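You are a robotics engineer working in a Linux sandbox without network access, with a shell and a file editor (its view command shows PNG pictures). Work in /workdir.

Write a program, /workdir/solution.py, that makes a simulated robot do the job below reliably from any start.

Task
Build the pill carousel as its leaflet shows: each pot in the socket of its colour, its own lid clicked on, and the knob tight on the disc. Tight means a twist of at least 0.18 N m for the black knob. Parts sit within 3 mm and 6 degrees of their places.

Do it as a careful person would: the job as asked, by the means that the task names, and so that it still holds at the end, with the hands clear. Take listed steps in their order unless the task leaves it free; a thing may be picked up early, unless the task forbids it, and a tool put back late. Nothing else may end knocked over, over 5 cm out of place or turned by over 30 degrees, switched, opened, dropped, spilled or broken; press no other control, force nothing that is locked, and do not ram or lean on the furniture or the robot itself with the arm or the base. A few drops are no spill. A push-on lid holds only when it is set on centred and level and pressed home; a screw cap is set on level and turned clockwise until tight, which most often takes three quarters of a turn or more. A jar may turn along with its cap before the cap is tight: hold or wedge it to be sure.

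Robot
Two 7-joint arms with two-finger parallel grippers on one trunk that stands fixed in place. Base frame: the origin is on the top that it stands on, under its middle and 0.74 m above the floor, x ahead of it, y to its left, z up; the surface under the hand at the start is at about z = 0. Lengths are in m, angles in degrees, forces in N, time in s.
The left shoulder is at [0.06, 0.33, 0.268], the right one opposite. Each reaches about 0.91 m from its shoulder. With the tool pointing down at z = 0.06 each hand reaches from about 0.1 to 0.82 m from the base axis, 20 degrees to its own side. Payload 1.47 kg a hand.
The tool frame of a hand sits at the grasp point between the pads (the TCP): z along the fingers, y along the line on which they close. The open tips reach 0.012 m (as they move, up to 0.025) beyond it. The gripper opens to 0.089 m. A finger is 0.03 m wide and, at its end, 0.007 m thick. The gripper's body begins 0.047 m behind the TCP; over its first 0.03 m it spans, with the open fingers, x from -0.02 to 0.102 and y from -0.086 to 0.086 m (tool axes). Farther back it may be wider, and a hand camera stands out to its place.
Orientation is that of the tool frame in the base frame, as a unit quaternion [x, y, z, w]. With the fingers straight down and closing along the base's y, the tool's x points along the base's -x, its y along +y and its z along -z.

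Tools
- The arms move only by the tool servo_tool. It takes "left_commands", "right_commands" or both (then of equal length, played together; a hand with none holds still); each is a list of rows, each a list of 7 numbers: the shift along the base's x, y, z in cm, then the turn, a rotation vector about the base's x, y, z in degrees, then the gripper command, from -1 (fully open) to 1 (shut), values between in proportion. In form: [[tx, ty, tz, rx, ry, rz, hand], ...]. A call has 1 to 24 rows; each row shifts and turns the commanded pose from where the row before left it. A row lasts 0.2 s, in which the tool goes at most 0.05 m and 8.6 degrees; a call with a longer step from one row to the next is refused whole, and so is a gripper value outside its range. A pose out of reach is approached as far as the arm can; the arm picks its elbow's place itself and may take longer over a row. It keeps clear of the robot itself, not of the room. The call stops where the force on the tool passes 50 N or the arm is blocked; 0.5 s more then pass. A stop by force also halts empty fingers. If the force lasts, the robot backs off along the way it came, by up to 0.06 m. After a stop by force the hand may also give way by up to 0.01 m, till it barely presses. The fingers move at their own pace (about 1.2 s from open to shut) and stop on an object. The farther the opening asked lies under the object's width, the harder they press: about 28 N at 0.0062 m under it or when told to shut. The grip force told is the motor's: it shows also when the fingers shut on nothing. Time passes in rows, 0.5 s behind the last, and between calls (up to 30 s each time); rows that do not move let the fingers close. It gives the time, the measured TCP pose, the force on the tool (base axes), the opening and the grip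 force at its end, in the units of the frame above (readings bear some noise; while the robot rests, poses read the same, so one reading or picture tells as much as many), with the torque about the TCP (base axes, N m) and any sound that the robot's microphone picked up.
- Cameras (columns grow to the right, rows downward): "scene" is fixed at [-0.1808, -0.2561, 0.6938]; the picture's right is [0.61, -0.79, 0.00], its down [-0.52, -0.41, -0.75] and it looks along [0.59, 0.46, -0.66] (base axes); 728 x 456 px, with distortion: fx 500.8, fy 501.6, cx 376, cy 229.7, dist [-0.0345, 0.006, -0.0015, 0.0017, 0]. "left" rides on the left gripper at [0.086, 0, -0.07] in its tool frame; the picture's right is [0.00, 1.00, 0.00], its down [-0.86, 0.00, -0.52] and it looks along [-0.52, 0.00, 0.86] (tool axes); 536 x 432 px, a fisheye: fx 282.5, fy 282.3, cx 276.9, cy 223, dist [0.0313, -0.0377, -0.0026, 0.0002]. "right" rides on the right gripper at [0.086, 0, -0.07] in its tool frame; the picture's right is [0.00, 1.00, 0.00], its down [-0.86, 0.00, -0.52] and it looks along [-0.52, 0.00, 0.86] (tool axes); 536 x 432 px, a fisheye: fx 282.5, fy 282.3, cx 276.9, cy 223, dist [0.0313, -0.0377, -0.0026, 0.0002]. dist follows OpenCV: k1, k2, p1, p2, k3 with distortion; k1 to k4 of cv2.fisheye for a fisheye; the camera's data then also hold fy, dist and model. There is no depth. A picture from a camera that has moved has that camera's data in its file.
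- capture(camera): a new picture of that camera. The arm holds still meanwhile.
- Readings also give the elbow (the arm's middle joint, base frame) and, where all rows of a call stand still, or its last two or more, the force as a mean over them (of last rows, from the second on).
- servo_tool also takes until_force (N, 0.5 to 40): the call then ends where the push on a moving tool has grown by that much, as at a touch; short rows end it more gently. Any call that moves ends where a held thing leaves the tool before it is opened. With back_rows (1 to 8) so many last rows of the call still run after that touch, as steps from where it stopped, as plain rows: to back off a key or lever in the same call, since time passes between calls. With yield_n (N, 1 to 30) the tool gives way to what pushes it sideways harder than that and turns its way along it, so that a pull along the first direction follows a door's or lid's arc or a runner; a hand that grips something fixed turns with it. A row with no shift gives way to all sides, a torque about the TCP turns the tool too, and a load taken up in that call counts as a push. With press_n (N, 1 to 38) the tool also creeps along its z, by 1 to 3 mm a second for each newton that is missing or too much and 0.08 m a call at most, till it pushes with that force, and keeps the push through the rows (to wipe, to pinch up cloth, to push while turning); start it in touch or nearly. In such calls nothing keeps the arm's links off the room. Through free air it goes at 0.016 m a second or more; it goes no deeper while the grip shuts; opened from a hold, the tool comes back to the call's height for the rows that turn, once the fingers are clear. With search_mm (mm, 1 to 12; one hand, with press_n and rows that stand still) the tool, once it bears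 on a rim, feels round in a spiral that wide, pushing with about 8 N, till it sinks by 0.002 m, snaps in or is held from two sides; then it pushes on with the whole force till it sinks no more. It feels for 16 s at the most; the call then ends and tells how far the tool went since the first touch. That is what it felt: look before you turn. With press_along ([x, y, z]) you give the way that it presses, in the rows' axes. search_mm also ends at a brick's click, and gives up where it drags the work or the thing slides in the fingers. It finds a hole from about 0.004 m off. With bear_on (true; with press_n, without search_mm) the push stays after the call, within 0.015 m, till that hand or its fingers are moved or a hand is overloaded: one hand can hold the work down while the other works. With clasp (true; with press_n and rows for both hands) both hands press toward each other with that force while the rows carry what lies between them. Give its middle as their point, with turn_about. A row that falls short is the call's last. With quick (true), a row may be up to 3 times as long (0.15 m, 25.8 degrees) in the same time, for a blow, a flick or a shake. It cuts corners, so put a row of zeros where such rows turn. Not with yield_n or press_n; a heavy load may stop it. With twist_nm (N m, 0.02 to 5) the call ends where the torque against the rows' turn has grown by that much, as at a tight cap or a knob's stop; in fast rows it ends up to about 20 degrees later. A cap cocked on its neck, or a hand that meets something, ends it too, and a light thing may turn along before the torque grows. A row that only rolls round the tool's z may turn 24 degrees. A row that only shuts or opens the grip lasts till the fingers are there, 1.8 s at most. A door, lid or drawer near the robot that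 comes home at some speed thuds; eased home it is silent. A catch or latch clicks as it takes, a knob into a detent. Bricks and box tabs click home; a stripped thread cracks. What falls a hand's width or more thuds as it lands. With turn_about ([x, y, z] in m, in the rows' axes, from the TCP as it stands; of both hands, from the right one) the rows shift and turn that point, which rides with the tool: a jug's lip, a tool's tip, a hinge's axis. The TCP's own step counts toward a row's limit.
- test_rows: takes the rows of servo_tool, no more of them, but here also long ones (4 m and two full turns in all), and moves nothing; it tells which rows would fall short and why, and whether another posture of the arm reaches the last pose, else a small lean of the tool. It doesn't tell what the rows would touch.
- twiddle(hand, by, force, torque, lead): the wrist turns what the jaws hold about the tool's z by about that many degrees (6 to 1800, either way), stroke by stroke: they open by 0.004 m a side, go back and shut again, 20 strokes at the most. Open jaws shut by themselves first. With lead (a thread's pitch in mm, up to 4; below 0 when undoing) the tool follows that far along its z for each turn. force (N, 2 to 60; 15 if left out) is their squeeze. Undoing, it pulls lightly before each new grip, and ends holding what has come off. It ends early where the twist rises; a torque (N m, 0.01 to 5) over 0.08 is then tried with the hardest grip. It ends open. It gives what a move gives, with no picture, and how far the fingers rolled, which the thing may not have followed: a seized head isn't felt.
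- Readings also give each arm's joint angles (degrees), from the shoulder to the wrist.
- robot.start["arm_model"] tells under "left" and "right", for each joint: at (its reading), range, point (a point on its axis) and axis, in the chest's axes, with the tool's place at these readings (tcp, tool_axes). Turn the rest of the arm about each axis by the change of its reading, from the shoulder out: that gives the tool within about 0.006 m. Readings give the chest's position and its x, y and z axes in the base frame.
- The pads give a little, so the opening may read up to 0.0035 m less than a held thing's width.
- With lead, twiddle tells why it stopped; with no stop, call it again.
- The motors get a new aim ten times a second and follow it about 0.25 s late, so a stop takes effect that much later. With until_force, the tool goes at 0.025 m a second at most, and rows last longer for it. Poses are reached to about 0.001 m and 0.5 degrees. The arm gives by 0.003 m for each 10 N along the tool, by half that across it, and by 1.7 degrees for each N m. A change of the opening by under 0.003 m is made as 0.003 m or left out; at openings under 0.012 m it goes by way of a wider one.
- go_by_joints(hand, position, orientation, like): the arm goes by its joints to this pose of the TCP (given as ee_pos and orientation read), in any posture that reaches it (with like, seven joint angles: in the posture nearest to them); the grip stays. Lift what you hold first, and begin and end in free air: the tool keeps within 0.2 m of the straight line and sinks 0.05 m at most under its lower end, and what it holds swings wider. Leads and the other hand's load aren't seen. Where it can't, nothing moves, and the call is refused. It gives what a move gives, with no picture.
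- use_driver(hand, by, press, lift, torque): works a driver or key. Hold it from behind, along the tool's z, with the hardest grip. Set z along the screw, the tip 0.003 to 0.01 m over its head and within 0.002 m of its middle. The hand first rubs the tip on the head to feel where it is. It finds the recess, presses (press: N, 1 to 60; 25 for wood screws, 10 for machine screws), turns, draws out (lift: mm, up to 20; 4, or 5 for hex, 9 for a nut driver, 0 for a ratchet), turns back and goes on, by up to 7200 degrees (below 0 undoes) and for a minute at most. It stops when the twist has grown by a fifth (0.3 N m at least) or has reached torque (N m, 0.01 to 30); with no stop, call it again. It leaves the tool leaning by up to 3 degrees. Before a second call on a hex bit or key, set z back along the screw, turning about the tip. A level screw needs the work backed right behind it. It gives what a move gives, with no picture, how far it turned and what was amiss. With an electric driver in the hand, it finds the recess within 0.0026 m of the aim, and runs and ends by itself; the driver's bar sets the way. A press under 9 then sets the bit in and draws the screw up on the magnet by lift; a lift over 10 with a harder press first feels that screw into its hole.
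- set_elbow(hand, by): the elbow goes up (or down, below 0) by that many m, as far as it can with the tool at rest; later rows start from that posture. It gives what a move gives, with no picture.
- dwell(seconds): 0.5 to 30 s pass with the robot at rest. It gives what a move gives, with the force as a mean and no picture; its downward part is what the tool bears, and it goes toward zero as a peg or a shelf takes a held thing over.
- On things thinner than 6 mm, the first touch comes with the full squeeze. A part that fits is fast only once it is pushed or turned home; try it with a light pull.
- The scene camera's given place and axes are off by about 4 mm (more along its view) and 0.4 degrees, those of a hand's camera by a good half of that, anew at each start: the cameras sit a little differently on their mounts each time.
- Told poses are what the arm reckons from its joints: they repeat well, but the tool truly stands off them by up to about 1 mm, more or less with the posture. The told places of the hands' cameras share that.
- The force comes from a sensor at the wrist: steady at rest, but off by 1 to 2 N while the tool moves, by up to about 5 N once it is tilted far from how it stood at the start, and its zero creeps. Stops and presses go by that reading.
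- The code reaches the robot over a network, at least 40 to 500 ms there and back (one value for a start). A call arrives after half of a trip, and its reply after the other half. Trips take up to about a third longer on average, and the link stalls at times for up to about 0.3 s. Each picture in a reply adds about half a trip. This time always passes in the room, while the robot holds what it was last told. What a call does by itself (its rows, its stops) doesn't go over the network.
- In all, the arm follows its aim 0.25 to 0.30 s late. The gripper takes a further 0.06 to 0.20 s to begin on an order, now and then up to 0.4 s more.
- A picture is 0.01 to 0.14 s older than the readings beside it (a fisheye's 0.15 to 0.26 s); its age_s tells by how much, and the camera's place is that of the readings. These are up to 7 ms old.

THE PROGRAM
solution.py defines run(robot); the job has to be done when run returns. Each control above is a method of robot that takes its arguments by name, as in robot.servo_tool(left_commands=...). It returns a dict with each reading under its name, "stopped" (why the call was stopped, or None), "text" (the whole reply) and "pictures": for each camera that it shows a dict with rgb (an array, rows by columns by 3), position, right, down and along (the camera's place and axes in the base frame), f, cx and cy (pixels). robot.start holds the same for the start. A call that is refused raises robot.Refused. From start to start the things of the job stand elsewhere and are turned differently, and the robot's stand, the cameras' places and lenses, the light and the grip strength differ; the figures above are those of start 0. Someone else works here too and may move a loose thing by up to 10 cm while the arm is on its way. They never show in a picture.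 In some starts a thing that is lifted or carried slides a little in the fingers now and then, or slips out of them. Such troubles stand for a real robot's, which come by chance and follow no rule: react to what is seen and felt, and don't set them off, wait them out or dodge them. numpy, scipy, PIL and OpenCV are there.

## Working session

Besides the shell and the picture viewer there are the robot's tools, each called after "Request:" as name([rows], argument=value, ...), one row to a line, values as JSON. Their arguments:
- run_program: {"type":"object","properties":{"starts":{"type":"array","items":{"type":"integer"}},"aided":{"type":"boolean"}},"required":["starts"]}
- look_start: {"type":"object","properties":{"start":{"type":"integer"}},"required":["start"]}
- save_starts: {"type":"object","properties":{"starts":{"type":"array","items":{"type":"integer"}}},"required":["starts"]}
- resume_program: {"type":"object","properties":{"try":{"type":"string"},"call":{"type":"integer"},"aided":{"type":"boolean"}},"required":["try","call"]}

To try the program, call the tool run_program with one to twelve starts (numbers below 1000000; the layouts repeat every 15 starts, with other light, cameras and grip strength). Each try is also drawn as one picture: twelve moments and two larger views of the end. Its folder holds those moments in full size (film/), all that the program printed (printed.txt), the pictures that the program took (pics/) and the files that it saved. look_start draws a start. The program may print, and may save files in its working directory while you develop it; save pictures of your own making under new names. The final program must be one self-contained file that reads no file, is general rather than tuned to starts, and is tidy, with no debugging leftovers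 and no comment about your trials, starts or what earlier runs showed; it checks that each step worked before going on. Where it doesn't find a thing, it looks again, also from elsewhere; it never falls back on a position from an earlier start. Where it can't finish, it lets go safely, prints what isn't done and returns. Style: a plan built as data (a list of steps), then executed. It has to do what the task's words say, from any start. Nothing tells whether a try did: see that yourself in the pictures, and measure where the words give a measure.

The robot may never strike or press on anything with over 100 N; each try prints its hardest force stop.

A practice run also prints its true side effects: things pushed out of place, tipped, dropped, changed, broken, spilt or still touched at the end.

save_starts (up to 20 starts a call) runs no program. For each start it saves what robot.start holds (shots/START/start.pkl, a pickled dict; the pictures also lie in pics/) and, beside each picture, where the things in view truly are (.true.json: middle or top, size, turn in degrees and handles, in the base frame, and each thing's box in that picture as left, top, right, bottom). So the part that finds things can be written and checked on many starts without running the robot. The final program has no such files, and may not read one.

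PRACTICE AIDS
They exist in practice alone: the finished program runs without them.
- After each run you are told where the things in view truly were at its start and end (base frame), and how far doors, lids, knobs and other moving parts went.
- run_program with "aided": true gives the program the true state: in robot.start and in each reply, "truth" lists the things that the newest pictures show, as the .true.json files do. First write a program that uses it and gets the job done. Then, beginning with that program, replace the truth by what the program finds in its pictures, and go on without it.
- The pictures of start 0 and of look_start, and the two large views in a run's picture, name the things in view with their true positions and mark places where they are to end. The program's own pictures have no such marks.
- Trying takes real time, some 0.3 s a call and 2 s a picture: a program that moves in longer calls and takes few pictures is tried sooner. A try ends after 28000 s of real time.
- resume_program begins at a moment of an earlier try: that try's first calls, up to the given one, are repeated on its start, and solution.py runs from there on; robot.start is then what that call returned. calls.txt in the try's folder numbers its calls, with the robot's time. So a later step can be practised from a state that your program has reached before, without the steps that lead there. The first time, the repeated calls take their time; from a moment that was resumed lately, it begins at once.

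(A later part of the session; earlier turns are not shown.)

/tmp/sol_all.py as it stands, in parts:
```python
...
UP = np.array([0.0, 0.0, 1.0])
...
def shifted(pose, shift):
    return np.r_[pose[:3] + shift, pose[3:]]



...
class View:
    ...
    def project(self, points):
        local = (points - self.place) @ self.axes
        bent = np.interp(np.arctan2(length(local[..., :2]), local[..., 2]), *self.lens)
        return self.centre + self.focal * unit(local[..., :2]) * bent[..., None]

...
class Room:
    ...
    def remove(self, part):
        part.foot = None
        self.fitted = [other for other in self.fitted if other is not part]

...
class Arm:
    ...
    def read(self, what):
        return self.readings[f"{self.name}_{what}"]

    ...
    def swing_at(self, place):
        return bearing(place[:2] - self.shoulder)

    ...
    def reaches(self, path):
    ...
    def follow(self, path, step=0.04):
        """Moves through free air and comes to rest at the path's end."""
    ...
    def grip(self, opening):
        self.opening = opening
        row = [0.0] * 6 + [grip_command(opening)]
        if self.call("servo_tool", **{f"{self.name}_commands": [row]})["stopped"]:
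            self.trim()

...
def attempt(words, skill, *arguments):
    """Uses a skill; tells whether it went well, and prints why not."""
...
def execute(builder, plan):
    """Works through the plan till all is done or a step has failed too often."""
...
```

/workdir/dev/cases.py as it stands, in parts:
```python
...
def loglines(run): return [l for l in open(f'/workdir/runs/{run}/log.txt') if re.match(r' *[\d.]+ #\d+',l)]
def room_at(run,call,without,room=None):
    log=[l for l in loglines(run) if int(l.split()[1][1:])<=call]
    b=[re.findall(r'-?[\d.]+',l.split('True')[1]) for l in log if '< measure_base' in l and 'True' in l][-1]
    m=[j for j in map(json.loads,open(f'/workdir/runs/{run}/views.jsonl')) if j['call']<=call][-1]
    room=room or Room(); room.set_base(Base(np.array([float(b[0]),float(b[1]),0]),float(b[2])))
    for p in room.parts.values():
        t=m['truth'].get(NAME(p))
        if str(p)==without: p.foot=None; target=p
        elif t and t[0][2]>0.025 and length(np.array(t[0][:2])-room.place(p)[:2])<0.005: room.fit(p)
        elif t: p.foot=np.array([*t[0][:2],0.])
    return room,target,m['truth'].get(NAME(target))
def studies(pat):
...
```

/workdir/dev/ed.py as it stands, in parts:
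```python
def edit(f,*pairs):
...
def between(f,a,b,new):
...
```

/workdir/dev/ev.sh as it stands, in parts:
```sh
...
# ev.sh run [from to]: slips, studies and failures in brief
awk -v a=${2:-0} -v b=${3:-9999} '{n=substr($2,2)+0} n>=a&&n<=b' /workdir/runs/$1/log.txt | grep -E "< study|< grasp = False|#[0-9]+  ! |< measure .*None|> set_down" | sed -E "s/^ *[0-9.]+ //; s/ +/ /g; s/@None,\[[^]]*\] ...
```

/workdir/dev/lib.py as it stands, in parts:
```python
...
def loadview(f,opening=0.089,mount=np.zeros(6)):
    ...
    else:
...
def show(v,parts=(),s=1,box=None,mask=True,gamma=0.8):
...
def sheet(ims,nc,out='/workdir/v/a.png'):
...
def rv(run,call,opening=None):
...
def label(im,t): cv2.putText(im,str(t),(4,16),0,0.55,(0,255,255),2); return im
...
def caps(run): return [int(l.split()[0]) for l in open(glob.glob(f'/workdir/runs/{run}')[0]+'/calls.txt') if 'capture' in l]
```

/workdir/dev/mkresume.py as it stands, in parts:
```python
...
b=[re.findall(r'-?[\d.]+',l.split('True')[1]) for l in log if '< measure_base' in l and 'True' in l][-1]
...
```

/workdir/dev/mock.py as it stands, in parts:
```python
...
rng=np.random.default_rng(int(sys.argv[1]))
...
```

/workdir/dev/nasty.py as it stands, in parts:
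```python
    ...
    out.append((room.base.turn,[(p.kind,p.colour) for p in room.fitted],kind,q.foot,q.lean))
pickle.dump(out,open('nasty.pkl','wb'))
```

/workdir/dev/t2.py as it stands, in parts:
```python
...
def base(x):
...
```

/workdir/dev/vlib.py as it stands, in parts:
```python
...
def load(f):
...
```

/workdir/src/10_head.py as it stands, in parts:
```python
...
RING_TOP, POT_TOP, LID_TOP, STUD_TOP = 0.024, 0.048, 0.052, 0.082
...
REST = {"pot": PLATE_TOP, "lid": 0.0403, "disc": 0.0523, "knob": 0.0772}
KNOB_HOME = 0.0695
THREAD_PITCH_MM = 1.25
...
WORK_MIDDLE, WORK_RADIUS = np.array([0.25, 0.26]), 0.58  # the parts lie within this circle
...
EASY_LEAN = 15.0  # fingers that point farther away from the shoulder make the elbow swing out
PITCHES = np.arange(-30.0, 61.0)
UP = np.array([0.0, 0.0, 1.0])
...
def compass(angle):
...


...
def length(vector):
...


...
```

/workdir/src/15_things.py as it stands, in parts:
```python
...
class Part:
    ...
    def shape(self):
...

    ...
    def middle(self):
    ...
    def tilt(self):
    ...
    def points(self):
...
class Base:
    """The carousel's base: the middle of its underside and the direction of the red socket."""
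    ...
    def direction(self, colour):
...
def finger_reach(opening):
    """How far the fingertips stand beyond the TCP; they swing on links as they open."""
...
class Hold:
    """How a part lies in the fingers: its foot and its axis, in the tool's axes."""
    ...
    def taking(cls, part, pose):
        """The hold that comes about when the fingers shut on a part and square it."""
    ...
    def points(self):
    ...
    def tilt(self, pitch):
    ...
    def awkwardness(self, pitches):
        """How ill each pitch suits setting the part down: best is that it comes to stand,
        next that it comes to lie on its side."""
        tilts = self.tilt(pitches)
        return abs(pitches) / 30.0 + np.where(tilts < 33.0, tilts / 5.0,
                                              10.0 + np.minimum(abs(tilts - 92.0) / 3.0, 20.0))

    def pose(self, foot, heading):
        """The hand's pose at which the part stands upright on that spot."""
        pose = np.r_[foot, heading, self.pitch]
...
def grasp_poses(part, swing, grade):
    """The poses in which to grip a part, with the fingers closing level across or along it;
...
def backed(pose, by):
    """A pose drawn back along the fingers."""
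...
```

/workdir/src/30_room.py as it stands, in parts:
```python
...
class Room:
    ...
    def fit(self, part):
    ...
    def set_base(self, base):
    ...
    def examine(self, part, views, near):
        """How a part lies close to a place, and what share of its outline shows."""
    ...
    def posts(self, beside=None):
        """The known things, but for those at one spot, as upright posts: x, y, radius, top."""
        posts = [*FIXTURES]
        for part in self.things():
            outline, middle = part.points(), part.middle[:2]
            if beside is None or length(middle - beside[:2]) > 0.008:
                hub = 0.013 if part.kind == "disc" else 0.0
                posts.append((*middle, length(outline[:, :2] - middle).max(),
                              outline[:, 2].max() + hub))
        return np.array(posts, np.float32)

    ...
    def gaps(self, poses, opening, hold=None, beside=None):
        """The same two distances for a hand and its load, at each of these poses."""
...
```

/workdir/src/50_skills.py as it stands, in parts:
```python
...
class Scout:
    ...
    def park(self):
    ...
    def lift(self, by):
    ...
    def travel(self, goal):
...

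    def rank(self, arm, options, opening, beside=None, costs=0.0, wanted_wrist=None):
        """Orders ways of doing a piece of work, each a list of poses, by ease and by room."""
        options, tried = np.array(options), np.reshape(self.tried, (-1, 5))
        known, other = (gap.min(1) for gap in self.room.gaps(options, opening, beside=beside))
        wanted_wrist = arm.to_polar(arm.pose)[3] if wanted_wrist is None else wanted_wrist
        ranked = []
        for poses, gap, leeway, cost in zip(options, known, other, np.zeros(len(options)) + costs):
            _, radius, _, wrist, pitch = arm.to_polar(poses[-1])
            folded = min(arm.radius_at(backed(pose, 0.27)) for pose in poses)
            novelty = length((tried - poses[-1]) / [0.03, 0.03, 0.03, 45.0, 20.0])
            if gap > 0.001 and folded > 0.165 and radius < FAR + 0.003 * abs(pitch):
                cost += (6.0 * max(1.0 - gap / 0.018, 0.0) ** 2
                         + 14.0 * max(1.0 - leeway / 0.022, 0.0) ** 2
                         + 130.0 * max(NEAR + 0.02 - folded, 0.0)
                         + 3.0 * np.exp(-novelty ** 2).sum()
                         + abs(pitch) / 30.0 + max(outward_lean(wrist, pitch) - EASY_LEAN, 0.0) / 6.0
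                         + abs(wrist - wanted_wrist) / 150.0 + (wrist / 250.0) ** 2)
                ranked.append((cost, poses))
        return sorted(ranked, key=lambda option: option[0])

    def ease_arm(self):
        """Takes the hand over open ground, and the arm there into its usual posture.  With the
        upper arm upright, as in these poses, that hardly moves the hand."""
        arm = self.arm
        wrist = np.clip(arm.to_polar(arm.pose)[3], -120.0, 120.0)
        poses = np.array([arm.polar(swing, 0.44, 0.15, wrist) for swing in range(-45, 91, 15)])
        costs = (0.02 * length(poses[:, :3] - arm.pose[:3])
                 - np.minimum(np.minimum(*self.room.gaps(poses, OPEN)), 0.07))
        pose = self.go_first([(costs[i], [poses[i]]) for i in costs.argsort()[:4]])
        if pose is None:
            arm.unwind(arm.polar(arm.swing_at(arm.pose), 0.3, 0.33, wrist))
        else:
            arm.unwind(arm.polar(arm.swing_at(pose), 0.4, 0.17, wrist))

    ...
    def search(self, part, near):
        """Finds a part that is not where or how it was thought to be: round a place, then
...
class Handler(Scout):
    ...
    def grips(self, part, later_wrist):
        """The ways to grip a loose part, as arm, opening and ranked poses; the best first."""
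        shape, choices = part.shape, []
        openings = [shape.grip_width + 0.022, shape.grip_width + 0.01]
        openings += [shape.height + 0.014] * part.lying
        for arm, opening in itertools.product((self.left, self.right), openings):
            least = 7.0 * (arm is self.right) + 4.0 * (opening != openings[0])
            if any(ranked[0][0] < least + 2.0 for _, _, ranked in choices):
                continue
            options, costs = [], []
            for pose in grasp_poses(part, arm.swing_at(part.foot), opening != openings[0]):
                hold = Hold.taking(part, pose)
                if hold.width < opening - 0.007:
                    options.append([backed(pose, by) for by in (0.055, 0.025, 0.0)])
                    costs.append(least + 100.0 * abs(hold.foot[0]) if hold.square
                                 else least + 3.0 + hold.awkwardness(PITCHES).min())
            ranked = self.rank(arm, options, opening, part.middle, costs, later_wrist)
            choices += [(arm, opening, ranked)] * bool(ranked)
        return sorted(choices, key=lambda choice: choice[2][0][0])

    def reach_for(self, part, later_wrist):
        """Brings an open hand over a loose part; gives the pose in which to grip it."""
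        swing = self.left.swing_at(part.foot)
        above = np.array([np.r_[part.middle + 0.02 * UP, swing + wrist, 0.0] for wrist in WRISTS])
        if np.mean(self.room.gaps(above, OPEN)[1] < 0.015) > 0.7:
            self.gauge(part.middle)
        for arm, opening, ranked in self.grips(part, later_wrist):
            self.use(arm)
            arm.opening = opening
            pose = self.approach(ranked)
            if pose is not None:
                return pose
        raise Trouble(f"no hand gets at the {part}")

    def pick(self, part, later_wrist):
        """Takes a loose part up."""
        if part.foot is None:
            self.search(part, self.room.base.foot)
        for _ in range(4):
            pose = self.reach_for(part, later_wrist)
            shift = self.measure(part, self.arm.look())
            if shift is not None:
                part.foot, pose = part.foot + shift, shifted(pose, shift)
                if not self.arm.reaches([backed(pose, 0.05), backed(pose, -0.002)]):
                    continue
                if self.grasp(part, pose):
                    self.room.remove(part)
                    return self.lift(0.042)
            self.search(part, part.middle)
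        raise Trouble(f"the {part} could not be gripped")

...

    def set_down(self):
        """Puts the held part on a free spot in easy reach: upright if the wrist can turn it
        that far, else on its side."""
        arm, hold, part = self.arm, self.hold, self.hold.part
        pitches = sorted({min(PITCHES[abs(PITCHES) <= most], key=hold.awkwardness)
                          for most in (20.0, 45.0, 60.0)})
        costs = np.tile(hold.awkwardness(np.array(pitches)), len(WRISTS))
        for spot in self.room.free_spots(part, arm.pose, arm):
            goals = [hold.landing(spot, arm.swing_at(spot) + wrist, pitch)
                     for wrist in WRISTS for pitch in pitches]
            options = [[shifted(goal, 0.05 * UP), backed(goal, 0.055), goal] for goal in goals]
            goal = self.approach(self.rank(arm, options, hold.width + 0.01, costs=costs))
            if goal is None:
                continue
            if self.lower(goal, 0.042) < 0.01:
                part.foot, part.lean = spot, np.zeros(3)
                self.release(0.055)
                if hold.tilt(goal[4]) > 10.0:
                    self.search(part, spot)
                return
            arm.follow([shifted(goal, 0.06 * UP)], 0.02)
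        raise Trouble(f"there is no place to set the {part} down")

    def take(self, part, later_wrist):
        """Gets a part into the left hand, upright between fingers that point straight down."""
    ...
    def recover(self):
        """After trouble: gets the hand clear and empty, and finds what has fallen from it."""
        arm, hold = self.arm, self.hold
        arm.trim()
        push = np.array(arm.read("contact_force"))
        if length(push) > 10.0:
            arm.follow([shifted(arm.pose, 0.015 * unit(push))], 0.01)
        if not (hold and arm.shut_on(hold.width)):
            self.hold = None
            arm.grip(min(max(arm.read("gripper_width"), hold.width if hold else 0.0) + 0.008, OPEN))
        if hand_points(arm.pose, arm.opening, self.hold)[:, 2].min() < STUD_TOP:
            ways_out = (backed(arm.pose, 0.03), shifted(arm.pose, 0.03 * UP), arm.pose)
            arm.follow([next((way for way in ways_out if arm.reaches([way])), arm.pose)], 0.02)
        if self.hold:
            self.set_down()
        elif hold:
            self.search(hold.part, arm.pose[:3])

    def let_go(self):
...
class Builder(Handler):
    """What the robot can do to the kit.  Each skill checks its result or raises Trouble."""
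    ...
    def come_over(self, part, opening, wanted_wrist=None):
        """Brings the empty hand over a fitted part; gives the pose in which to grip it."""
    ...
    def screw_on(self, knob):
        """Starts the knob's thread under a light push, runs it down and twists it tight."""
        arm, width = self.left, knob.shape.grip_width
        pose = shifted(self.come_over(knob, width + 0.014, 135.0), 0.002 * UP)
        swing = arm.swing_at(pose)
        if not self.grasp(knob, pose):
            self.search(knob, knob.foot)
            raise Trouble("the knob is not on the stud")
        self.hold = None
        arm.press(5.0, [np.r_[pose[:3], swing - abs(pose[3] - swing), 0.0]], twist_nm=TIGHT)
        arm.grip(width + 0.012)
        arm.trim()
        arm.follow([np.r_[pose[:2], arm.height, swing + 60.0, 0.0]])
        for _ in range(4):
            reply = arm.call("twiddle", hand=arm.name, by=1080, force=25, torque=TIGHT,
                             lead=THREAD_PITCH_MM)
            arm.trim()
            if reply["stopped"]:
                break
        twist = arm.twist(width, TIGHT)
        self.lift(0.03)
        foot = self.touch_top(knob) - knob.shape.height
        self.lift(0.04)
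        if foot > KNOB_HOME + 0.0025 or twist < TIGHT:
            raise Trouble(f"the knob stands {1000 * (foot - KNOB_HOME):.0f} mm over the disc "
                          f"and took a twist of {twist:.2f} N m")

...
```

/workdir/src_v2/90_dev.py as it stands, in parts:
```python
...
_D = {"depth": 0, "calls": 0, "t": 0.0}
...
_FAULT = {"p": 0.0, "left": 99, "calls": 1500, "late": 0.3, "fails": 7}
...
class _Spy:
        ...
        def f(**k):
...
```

```bash
cd /workdir/dev && cat > a_tmp.py <<'E'
from ed import *
edit('10_head.py',('PITCHES = np.arange(-30.0, 61.0)','PITCHES = np.arange(-35.0, 61.0)'))
edit('15_things.py',
('''        """How ill each pitch suits setting the part down: best is that it comes to stand,
        next that it comes to lie on its side."""
        tilts = self.tilt(pitches)
        return abs(pitches) / 30.0 + np.where(tilts < 33.0, tilts / 5.0,
                                              10.0 + np.minimum(abs(tilts - 92.0) / 3.0, 20.0))
''','''        """How ill each pitch suits setting the part down: best is that it comes to stand,
        next that it comes to lie on its side, and it should touch before the fingertips do."""
        tilts, down = self.tilt(pitches), compass(pitches + 90.0).T
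        tips = np.array([[x, finger_reach(self.width)] for x in (-0.016, 0.016)])
        fall = np.maximum((tips @ down).max(0) - (self.points()[:, ::2] @ down).max(0), 0.0)
        return abs(pitches) / 30.0 + 500.0 * fall + np.where(
            tilts < 33.0, tilts / 5.0, 10.0 + np.minimum(abs(tilts - 86.0) / 2.0, 20.0))
'''))
edit('30_room.py',
('''            if beside is None or length(middle - beside[:2]) > 0.008:
                hub = 0.013 if part.kind == "disc" else 0.0
                posts.append((*middle, length(outline[:, :2] - middle).max(),
                              outline[:, 2].max() + hub))
''','''            radius, top = length(outline[:, :2] - middle).max(), outline[:, 2].max()
            if beside is not None and length(middle - beside[:2]) < 0.008:
                continue
            if part.kind == "post":
                posts += [(*middle, radius, LID_TOP), (*middle, 0.006, STUD_TOP)]
            else:
                posts += [(*middle, radius, top + HUB_HEIGHT * (part.kind == "disc"))]
'''))
edit('10_head.py',('KNOB_HOME = 0.0695','HUB_HEIGHT, KNOB_HOME = 0.013, 0.0695'))
edit('50_skills.py',
('''beside=None, costs=0.0, wanted_wrist=None):
        """Orders''','''beside=None, costs=0.0, wanted_wrist=None, least=0.001):
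        """Orders'''),
('if gap > 0.001 and folded','if gap > least and folded'),
('''                cost += (6.0 * max(1.0 - gap / 0.018, 0.0) ** 2
''','''                cost += (6.0 * max(1.0 - gap / 0.018, 0.0) ** 2 + 2000.0 * max(0.001 - gap, 0.0)
'''),
('''        costs = (0.02 * length(poses[:, :3] - arm.pose[:3])
''','''        costs = (0.02 * length(poses[:, :3] - arm.pose[:3]) + 0.1 * length(poses[:, :2] - WORK_MIDDLE)
'''),
('''        if self.hold:
            self.set_down()
        elif hold:
            self.search(hold.part, arm.pose[:3])
''','''        if self.hold:
            self.set_down(doubtful=True)
        elif hold:
            self.search(hold.part, arm.pose[:3])
'''),
('    def set_down(self):','    def set_down(self, doubtful=False):'),
('''        that far, else on its side."""''','''        that far, else on its side.  Where it is in doubt how the part lies, it looks."""'''),
('if hold.tilt(goal[4]) > 10.0:','if doubtful or hold.tilt(goal[4]) > 10.0:'))
between('50_skills.py','        shape, choices = part.shape, []','    def reach_for','''        widths, choices = [part.shape.grip_width] + [part.shape.height] * part.lying, []
        for arm, (grade, play), width in itertools.product(
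                (self.left, self.right), enumerate((0.022, 0.01, 0.006)), widths):
            toll = 7.0 * (arm is self.right) + 4.0 * grade
            if any(ranked[0][0] < toll + 2.0 for _, _, ranked in choices):
                continue
            options, costs = [], []
            for pose in grasp_poses(part, arm.swing_at(part.foot), grade):
                hold = Hold.taking(part, pose)
                if hold.width == width:
                    options.append([backed(pose, by) for by in (0.055, 0.025, 0.0)])
                    costs.append(toll + 100.0 * abs(hold.foot[0]) if hold.square
                                 else toll + 3.0 + hold.awkwardness(PITCHES).min())
            ranked = self.rank(arm, options, width + play, part.middle, costs, later_wrist,
                               0.003 - 0.003 * grade)
            choices += [(arm, width + play, ranked)] * bool(ranked)
        return sorted(choices, key=lambda choice: choice[2][0][0])

''')
E
python3 a_tmp.py; cat > tight.py <<'E'
from cases import *
st=pickle.load(open(glob.glob('/workdir/shots/*/start.pkl')[0],'rb'))
class Rb: start=st
def report(tag,B,part):
    t0=time.time(); ch=B.grips(part,None)
    s=f'{tag} {part.kind} r{1e3*length((part.middle-B.room.base.foot)[:2]):.0f} z{1e3*part.middle[2]:.0f} t{part.tilt:.0f}:'
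    if not ch: print(s,'NONE',end='|'); return
    arm,op,rk=ch[0]; c,ps=rk[0]; h=Hold.taking(part,ps[-1]); g=B.room.gaps(np.array(ps),op,beside=part.middle)[0].min()
    print(s,f'{arm.name[0]} w{1e3*h.width:.0f}+{1e3*(op-h.width):.0f} p{ps[-1][4]:.0f} g{1e3*g:.0f} c{c:.0f} {time.time()-t0:.0f}s',end='|',flush=True)
for run,call,name,place,ok,cs in [*studies('022_start43'),list(studies('022_start33'))[-1]]:
    B=Builder(Rb); room,part,t=room_at(run,call,name,B.room); seen,_=room.examine(part,[rv(run,c) for c in cs],place); part.foot,part.lean=seen.foot,seen.lean
    report(run[-2:],B,part)
for i,(turn,fitted,kind,foot,lean) in enumerate(pickle.load(open('nasty.pkl','rb'))[:50]):
    B=Builder(Rb); room=B.room; room.set_base(Base(np.array([.39,.25,0]),turn))
    for k in fitted: room.fit(room.parts[k])
    part=room.parts[kind,'red']; part.foot,part.lean=foot,lean; report(i,B,part)
E
time python3 tight.py
```

```text
43 pot r27 z31 t90: l w36+10 p60 g7 c24 3s|33 lid r37 z34 t110: l w12+6 p15 g2 c30 2s|0 pot r28 z30 t0: l w35+22 p-0 g5 c4 0s|1 lid r30 z33 t89: l w12+6 p45 g1 c33 2s|2 pot r27 z30 t90: l w35+10 p-30 g2 c17 2s|3 lid r21 z33 t90: l w42+6 p0 g5 c25 2s|4 pot r31 z33 t11: l w35+22 p9 g5 c4 0s|5 lid r29 z30 t39: l w42+6 p15 g2 c19 1s|6 pot r27 z30 t90: l w36+10 p0 g2 c25 2s|7 lid r27 z32 t49: l w42+6 p45 g-3 c26 1s|8 pot r34 z35 t112: l w35+10 p-30 g5 c18 2s|9 lid r39 z33 t85: l w12+6 p-15 g2 c29 3s|10 pot r33 z31 t88: l w36+22 p15 g5 c20 2s|11 lid r27 z33 t55: l w42+6 p0 g-1 c25 1s|12 pot r29 z30 t0: l w35+10 p-0 g1 c11 2s|13 lid r30 z29 t34: NONE|14 pot r31 z31 t86: l w35+6 p0 g4 c26 2s|15 lid r28 z32 t49: l w42+10 p0 g2 c14 1s|16 pot r33 z35 t71: l w35+10 p45 g4 c14 1s|17 lid r26 z33 t90: l w42+10 p0 g2 c22 3s|18 pot r28 z30 t90: l w36+10 p0 g1 c25 2s|19 lid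 r27 z31 t47: r w42+10 p45 g1 c33 1s|20 pot r29 z30 t0: l w35+22 p0 g5 c4 0s|21 lid r30 z33 t90: l w12+10 p0 g1 c25 2s|22 pot r31 z30 t0: l w35+22 p-0 g7 c3 0s|23 lid r30 z27 t29: l w42+6 p30 g1 c19 2s|24 pot r29 z37 t53: NONE|25 lid r27 z32 t49: l w42+10 p60 g3 c28 1s|26 pot r31 z36 t25: l w35+6 p22 g2 c16 1s|27 lid r26 z33 t90: l w12+10 p0 g3 c24 3s|28 pot r34 z37 t42: l w35+22 p0 g6 c8 0s|29 lid r29 z31 t48: NONE|30 pot r31 z41 t29: l w35+10 p-23 g2 c11 1s|31 lid r29 z30 t42: l w42+6 p60 g1 c30 1s|32 pot r27 z31 t85: l w36+10 p0 g4 c24 2s|33 lid r30 z33 t90: l w12+6 p30 g1 c30 2s|34 pot r26 z32 t84: l w36+22 p0 g4 c20 2s|35 lid r24 z33 t91: l w42+6 p30 g2 c25 3s|36 pot r29 z30 t1: l w35+22 p0 g6 c3 0s|37 lid r31 z26 t25: l w42+10 p-30 g0 c13 1s|38 pot r34 z37 t69: l w35+10 p0 g3 c17 2s|39 lid r28 z30 t41: l w42+10 p60 g0 c29 1s|40 pot r29 z30 t0: l w35+22 p0 g6 c4 0s|41 lid r27 z34 t110: l w42+6 p60 g4 c25 3s|42 pot r33 z39 t27: l w35+10 p-30 g5 c9 0s|43 lid r30 z33 t91: l w42+6 p-30 g0 c26 2s|44 pot r29 z34 t89: r w35+10 p60 g1 c25 2s|45 lid r27 z33 t90: l w42+10 p0 g1 c23 3s|46 pot r27 z30 t90: l w36+22 p-15 g5 c19 2s|47 lid r31 z33 t90: l w12+6 p0 g2 c28 3s|48 pot r28 z32 t85: l w36+10 p56 g7 c24 2s|49 lid r29 z30 t39: l w42+10 p60 g1 c30 1s|
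real	1m25.149s
user	1m24.406s
sys	0m0.932s
```

```bash
cd /workdir/dev && cat > a_tmp.py <<'E'
from ed import *
edit('50_skills.py',
('''                    options.append([backed(pose, by) for by in (0.055, 0.025, 0.0)])
''','''                    options.append([backed(pose, 0.055), backed(pose, 0.025), raised(pose), pose])
'''),
('''                if not self.arm.reaches([backed(pose, 0.05), backed(pose, -0.002)]):''',
 '''                if not self.arm.reaches([backed(pose, 0.05), backed(pose, -0.002), raised(pose)]):'''),
('return self.lift(0.042)','return self.arm.follow([raised(pose)], 0.02)'))
s=open('/workdir/src/15_things.py').read()
open('/workdir/src/15_things.py','w').write(s+'''

def raised(pose, by=0.042):
    return shifted(pose, by * UP)
''')
import re
s=open('/workdir/src/50_skills.py').read()
s=re.sub(r'shifted\((\w+), \(([^()]*)\) \* UP\)',r'raised(\1, \2)',s)
s=re.sub(r'shifted\((\w+), (-?[\w.]+) \* UP\)',r'raised(\1, \2)',s)
s=s.replace('shifted(self.come_over(knob, width + 0.014, 135.0), 0.002 * UP)','raised(self.come_over(knob, width + 0.014, 135.0), 0.002)')
open('/workdir/src/50_skills.py','w').write(s)
E
python3 a_tmp.py; grep -n "raised(\|\* UP" ../src/50_skills.py; cd ..; ./mk.sh final; cd dev; python3 mock.py 3 0.15 0.9 | tail -4
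cat > x2.py <<'E'
def _drop(b, part, rng):
    b.take(part, None); room = b.room
    spot = room.base.foot + np.r_[rng.uniform(0.025, 0.045) * compass(room.base.direction(part.colour) + rng.normal() * 50), 0.086]
    b.travel(b.hold.pose(spot, b.arm.swing_at(spot) + rng.uniform(-100, 100)) + [0, 0, 0, 0, rng.uniform(-12, 12)])
    b.arm.grip(0.06)
def _again(b, plan, words, near, n):
    step = next(s for s in plan if words in s.words); rng = np.random.default_rng(3)
    if near: b.search(step.part, np.array(near))
    for i in range(n + 1):
        step.done, step.failures, _D["fails"] = False, 0, 0
        execute(b, [step]); print("#%d" % _D["calls"], words, step.done)
        if not step.done or i == n: break
        b.room.fitted.remove(step.part); _drop(b, step.part, rng); attempt("recover", b.recover)
_FAULT.update(fails=9)
E
cat x2.py > x3.py; cat >> x3.py <<'E'
def _script(b, plan): _again(b, plan, "green pot", [0.306, 0.242, 0.03], 6); b.park()
E
python3 mkresume.py 022_start43 185 x3.py
```

```text
198:            part.lean = lean_to(np.sign(seen.axes[2, 2]) * UP)
277:                    options.append([backed(pose, 0.055), backed(pose, 0.025), raised(pose), pose])
288:        above = np.array([np.r_[part.middle + 0.02 * UP, swing + wrist, 0.0] for wrist in WRISTS])
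308:                if not self.arm.reaches([backed(pose, 0.05), backed(pose, -0.002), raised(pose)]):
312:                    return self.arm.follow([raised(pose)], 0.02)
336:        arm.follow([raised(goal, arm.pose[2] - goal[2])] * 2
337:                   + [raised(goal, above + 0.003)], 0.02)
338:        arm.feel(raised(goal, above), raised(goal, -0.005))
353:            options = [[raised(goal, 0.05), backed(goal, 0.055), goal] for goal in goals]
363:            arm.follow([raised(goal, 0.06)], 0.02)
386:            ways_out = (backed(arm.pose, 0.03), shifted(arm.pose, 0.03 * UP), arm.pose)
398:            arm.feel(arm.pose, shifted(arm.pose, -arm.height * UP))
437:            arm.follow([raised(pose, 0.004)] * 2 + [raised(goal, 0.004)] * 2 + [goal],
484:                    raised(goal, rise), goal] for goal in goals]
561:        top = np.r_[part.foot + (part.shape.height + reach) * UP, heading, 0.0]
563:        self.arm.feel(raised(top, 0.008), raised(top, -0.014))
600:        pose = raised(self.come_over(knob, width + 0.014, 135.0), 0.002)
1832 solution.py
   mock: slip purple pot [0.15  0.198 0.018] 90
Could not put the purple pot in its socket: the held thing left the tool
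Not done: put the orange pot in its socket; put the yellow pot in its socket; put the green pot in its socket; put the purple pot in its socket; see that the pots are in place; click the red lid on; click the orange lid on; click the yellow lid on; click the green lid on; click the teal lid on; click the blue lid on; click the purple lid on; see that the lids are in place; turn the base as it stood; put the disc on the post; see that the disc is in place; set the knob on the stud; screw the knob tight
[('orange pot', array([ 0.247,  0.174, -0.012])), ('yellow pot', array([0.158, 0.172, 0.006])), ('green pot', array([0.086, 0.218, 0.006])), ('purple pot', array([-0.298, -0.042,  0.006])), ('red lid', array([-0.325, -0.137, -0.04 ])), ('orange lid', array([-0.011, -0.257, -0.04 ])), ('yellow lid', array([-0.063, -0.178, -0.04 ])), ('green lid', array([ 0.075, -0.192, -0.04 ])), ('teal lid', array([-0.026, -0.201, -0.04 ])), ('blue lid', array([-0.237, -0.006, -0.04 ])), ('purple lid', array([-0.249, -0.223, -0.04 ])), ('grey disc', array([-0.113,  0.385, -0.052])), ('black knob', array([-0.357,  0.474, -0.077]))]
1970 solution.py
['orange pot', 'yellow pot', 'teal pot', 'blue pot', 'purple pot', 'red pot']
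```

Request:
resume_program(try="022_start43", call=185, aided=true)

```text
start 43: the program ran to its end; ended at 1602 s after 878 calls; force stops 0; side effects: none; picture: runs/023_start43/film.png
truly, at the start (base frame, m): carousel base middle [0.328, 0.258, 0.041], turned -96.0 degrees; red pill pot middle [0.191, 0.377, 0.018], turned 132.0 degrees; orange pill pot middle [0.432, 0.102, 0.018], turned 91.0 degrees; yellow pill pot middle [0.42, 0.451, 0.018], turned -10.0 degrees; green pill pot middle [0.083, 0.467, 0.018], turned 146.0 degrees; teal pill pot middle [0.39, 0.587, 0.018], turned 109.0 degrees; blue pill pot middle [0.338, 0.428, 0.018], turned 87.0 degrees; purple pill pot middle [0.474, 0.533, 0.018], turned 149.0 degrees; grey locking disc middle [0.266, 0.613, 0.009], turned 128.0 degrees; red pot lid middle [0.458, 0.023, 0.006], turned -65.0 degrees; orange pot lid middle [0.132, 0.094, 0.006], turned 144.0 degrees; yellow pot lid middle [0.336, 0.019, 0.006], turned -107.0 degrees; green pot lid middle [0.235, 0.111, 0.006], turned -111.0 degrees; teal pot lid middle [0.167, -0.007, 0.006], turned -83.0 degrees; blue pot lid middle [0.282, -0.046, 0.006], turned 102.0 degrees; purple pot lid middle [0.343, 0.094, 0.006], turned -144.0 degrees
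truly, at the end (base frame, m): carousel base middle [0.329, 0.264, 0.041], turned -93.0 degrees; red pill pot middle [0.395, 0.26, 0.03], turned 100.0 degrees; orange pill pot middle [0.367, 0.21, 0.03], turned 117.0 degrees; yellow pill pot middle [0.31, 0.201, 0.03], turned -53.0 degrees; green pill pot middle [0.268, 0.239, 0.03], turned 29.0 degrees; teal pill pot middle [0.271, 0.296, 0.03], turned 66.0 degrees; blue pill pot middle [0.318, 0.329, 0.03], turned 68.0 degrees; purple pill pot middle [0.373, 0.313, 0.03], turned 149.0 degrees; grey locking disc middle [0.266, 0.613, 0.009], turned 128.0 degrees; red pot lid middle [0.458, 0.023, 0.006], turned -65.0 degrees; orange pot lid middle [0.132, 0.094, 0.006], turned 144.0 degrees; yellow pot lid middle [0.336, 0.019, 0.006], turned -107.0 degrees; green pot lid middle [0.235, 0.111, 0.006], turned -111.0 degrees; teal pot lid middle [0.167, -0.007, 0.006], turned -83.0 degrees; blue pot lid middle [0.282, -0.046, 0.006], turned 102.0 degrees; purple pot lid middle [0.343, 0.094, 0.006], turned -144.0 degrees
#95 green pot True
#155 green pot True
#246 green pot True
#447 Could not put the green pot in its socket: the green pot could not be taken from above
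#599 green pot True
#638 green pot True
#751 Could not put the green pot in its socket: the green pot could not be gripped
#837 green pot True
#876 green pot True
sim 1602 s, real 956 s, cpu 105, calls 878
```

```bash
cd /workdir && cat > dev/gr.sh <<'E'
#!/bin/bash
# gr.sh run from to: grasps, set-downs and studies in brief
awk -v a=${2:-0} -v b=${3:-9999} '{n=substr($2,2)+0} n>=a&&n<=b' /workdir/runs/$1/log.txt | python3 -c "
import sys,re
o=[]
for l in sys.stdin:
    n=l.split()[1] if len(l.split())>1 else ''; N=lambda s:[float(x) for x in re.findall(r'-?\d+\.?\d*',s)]
    if '> grasp' in l: p=N(l.split('],[')[-1]); o.append('%s G z%.0f h%.0f p%.0f'%(n,p[2]*1e3,p[3],p[4]))
    elif '< grasp' in l: o[-1]+=(' ok ' if 'True' in l else ' NO ')+w
    elif '> lower' in l: p=N(l.split('lower')[1]); o.append('L p%.0f'%p[4])
    elif '< lower' in l: o[-1]+=' %.1f'%(N(l)[-1]*1e3)
    elif '< study' in l: o.append('S '+(re.search(r'tilt \d+ az -?\d+',l)[0].replace('tilt ','t').replace('az ','a') if 'True' in l else 'none')+' '+re.sub(r'[ \']|0\.','',l.split('TRUE')[1].strip()))
    elif '< measure ' in l and 'None' in l.split('=')[-1]: o.append('unseen')
    elif re.search(r'#\d+  ! ',l): o.append(n+' !'+l.split('Trouble')[-1][2:50].strip())
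    if '> grasp' in l: w=''
    if '. servo' in l and o and o[-1][-1:].isdigit() and ' G ' in o[-1] and 'ok' not in o[-1] and 'NO' not in o[-1]:
        if 'asked' in l: w+='touch@%.0f'%(N(l.split('}')[1])[2]*1e3)
        elif 'servo 1 ' in l and not w: w='w%.0f'%(N(l.split(' w ')[1])[0]*1e3)
print('|'.join(o))"
E
chmod +x dev/gr.sh; dev/gr.sh 023_start43; cd dev; python3 mock.py 3 0.15 0.9 | cut -c1-150 | tail -22 | head -20
```

```text
S t90 a-62 ([306,242,03],90,)|#17 G z63 h35 p-30 ok w36|L p0 0.4|S t90 a-30 ([392,424,018],90,)|#43 G z32 h-23 p0 ok w36|L p4 1.4|S t90 a-105 ([39,417,018],90,)|#72 G z35 h82 p45 ok w35|L p-35 2.3|#85 G z41 h135 p0 ok w36|L p0 0.6|#99 G z53 h110 p0 ok w36|S t1 a-75 ([339,287,03],0,)|#124 G z68 h-114 p-1 ok w35|L p0 1.3|#145 G z41 h41 p0 ok w36|L p0 0.6|#159 G z53 h-70 p0 ok w36|S t90 a51 ([304,272,03],90,)|#184 G z59 h-32 p0 ok w36|L p0 0.9|S t90 a90 ([389,42,018],90,)|#210 G z35 h90 p-30 ok w35|L p45 -0.9|S t0 a0 ([389,433,018],0,)|#236 G z41 h92 p0 ok w36|L p-0 0.4|#250 G z53 h111 p0 ok w35|S t91 a136 ([345,279,03],90,)|#275 G z60 h39 p0 NO touch@64|S t90 a136 ([345,279,03],90,)|#294 G z60 h-141 p0 NO touch@64|S t91 a136 ([345,279,03],90,)|#314 G z64 h-127 p-30 ok w36|L p0 0.5|S t90 a1 ([389,416,018],90,)|#340 G z31 h-6 p0 ok w35|L p60 0.2|S t180 a-90 ([389,416,018],90,)|#369 G z35 h49 p-30 ok w36|L p60 -0.9|S t89 a139 ([391,441,018],90,)|unseen|S t90 a-41 ([391,441,018],90,)|#412 G z32 h-41 p0 ok w36|L p4 1.7|S t90 a-102 ([389,442,018],90,)|#438 G z35 h85 p45 ok w36|L p-35 1.6|#447 !the green pot could not be taken from above')|unseen|S t180 a-90 ([39,419,018],180,)|#471 G z35 h135 p-30 ok w36|L p60 -1.2|S t89 a135 ([391,42,018],90,)|#502 G z36 h-45 p30 ok w36|L p-35 0.9|S t180 a-90 ([391,4,018],180,)|#528 G z35 h57 p-30 ok w35|L p45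 -2.3|S t91 a-120 ([392,424,018],90,)|#559 G z34 h-127 p-15 ok w36|L p45 -0.5|S t0 a0 ([394,405,018],0,)|#589 G z41 h58 p0 ok w36|L p-0 0.4|#603 G z53 h-70 p0 ok w36|S t0 a-143 ([299,264,03],0,)|#628 G z54 h-30 p0 ok w36|L p0 0.7|#642 G z53 h111 p0 ok w35|S t33 a37 ([291,26,036],32,)|#667 G z70 h12 p-30 NO w28|S t35 a38 ([291,26,036],34,)|#689 G z70 h-167 p30 NO w27|S t35 a40 ([292,262,036],34,)|#713 G z69 h16 p-30 NO w26|S t35 a41 ([293,263,036],34,)|#734 G z70 h-164 p30 NO w23|S t35 a45 ([292,264,036],35,)|#751 !the green pot could not be gripped')|#756 G z75 h21 p-30 NO w27|S t35 a41 ([292,264,036],34,)|#800 G z67 h66 p45 ok w35|L p45 3.5|S t0 a0 ([398,132,018],0,)|#827 G z41 h-60 p0 ok w36|L p0 0.5|#841 G z53 h-69 p0 ok w36|S t1 a-131 ([336,238,03],0,)|#866 G z61 h102 p0 ok w36|L p-1 0.3
1970, in _script
    def _script(b, plan): _again(b, plan, "green pot", [0.306, 0.242, 0.03], 6); b.park()
                          ~~~~~~^^^^^^^^^^^^^^^^^^^^^^^^^^^^^^^^^^^^^^^^^^^^^^^
  File "/workdir/solution.py", line 1963, in _again
    if near: b.search(step.part, np.array(near))
             ~~~~~~~~^^^^^^^^^^^^^^^^^^^^^^^^^^^
  File "/workdir/solution.py", line 1854, in g
    try: r = f(self, *a, **k)
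             ~^^^^^^^^^^^^^^^
  File "/workdir/solution.py", line 1296, in search
    raise Trouble(f"the {part} is nowhere to be seen")
sol.Trouble: the green pot is nowhere to be seen

sim 162 s, real 19 s, cpu 19, calls 161
[('red pot', array([ 0.019,  0.342, -0.012])), ('orange pot', array([ 0.109,  0.286, -0.012])), ('yellow pot', array([ 0.148,  0.199, -0.012])), ('gre
```

```bash
cd /workdir && grep -B14 "< study.*tilt \(89\|9.\) " runs/023_start43/log.txt | grep -E "likely .* tilt (8|9).$|study" | sed -E 's/^ *[0-9.]+ (#[0-9]+) +< study.*(az -?[0-9]+).*/\1 \2;/; s/.*likely (-?[0-9.]+).*/\1/' | paste -sd' '; cd dev; cat > a_tmp.py <<'E'
from cases import *
run='023_start43'; ims=[]
ms={j['call']:j for j in map(json.loads,open(f'/workdir/runs/{run}/views.jsonl'))}
fs=sorted(glob.glob(f'/workdir/runs/{run}/pics/*.png'),key=lambda f:int(f.split('/')[-1].split('_')[0]))[-len(ms):]
print(len(fs),len(ms),caps(run)[:3],caps(run)[-1],max(ms))
calls=[int(l.split()[1][1:]) for l in loglines(run) if '< study' in l and re.search('az (1|139|135|90) ',l)]
for call in calls:
  for c in [c for c in ms if c<=call][-3:]:
    v=loadview(fs[list(ms).index(c)]); x,y=v.project(np.array(ms[c]['truth']['green pill pot'][0])).astype(int)
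    ims.append(label(show(v,mask=False,s=2.4,box=(x-45,y-45,x+45,y+45)),c))
sheet(ims,6)
E
python3 a_tmp.py
```

```text
0.06 #13 az -62; -0.03 0.07 #39 az -30; -0.01 0.14 #68 az -105; 0.04 -0.01 #180 az 51; 0.09 0.07 #206 az 90; 0.02 -0.06 #271 az 136; 0.16 -0.04 #290 az 136; -0.05 0.03 #309 az 136; -0.00 0.01 #336 az 1; 0.01 0.09 #391 az 139; -0.03 0.04 #408 az -41; 0.04 -0.00 #434 az -102; 0.05 0.01 #497 az 135; 0.05 -0.00 #554 az -120;
164 164 [5, 8, 11] 1057 872
```

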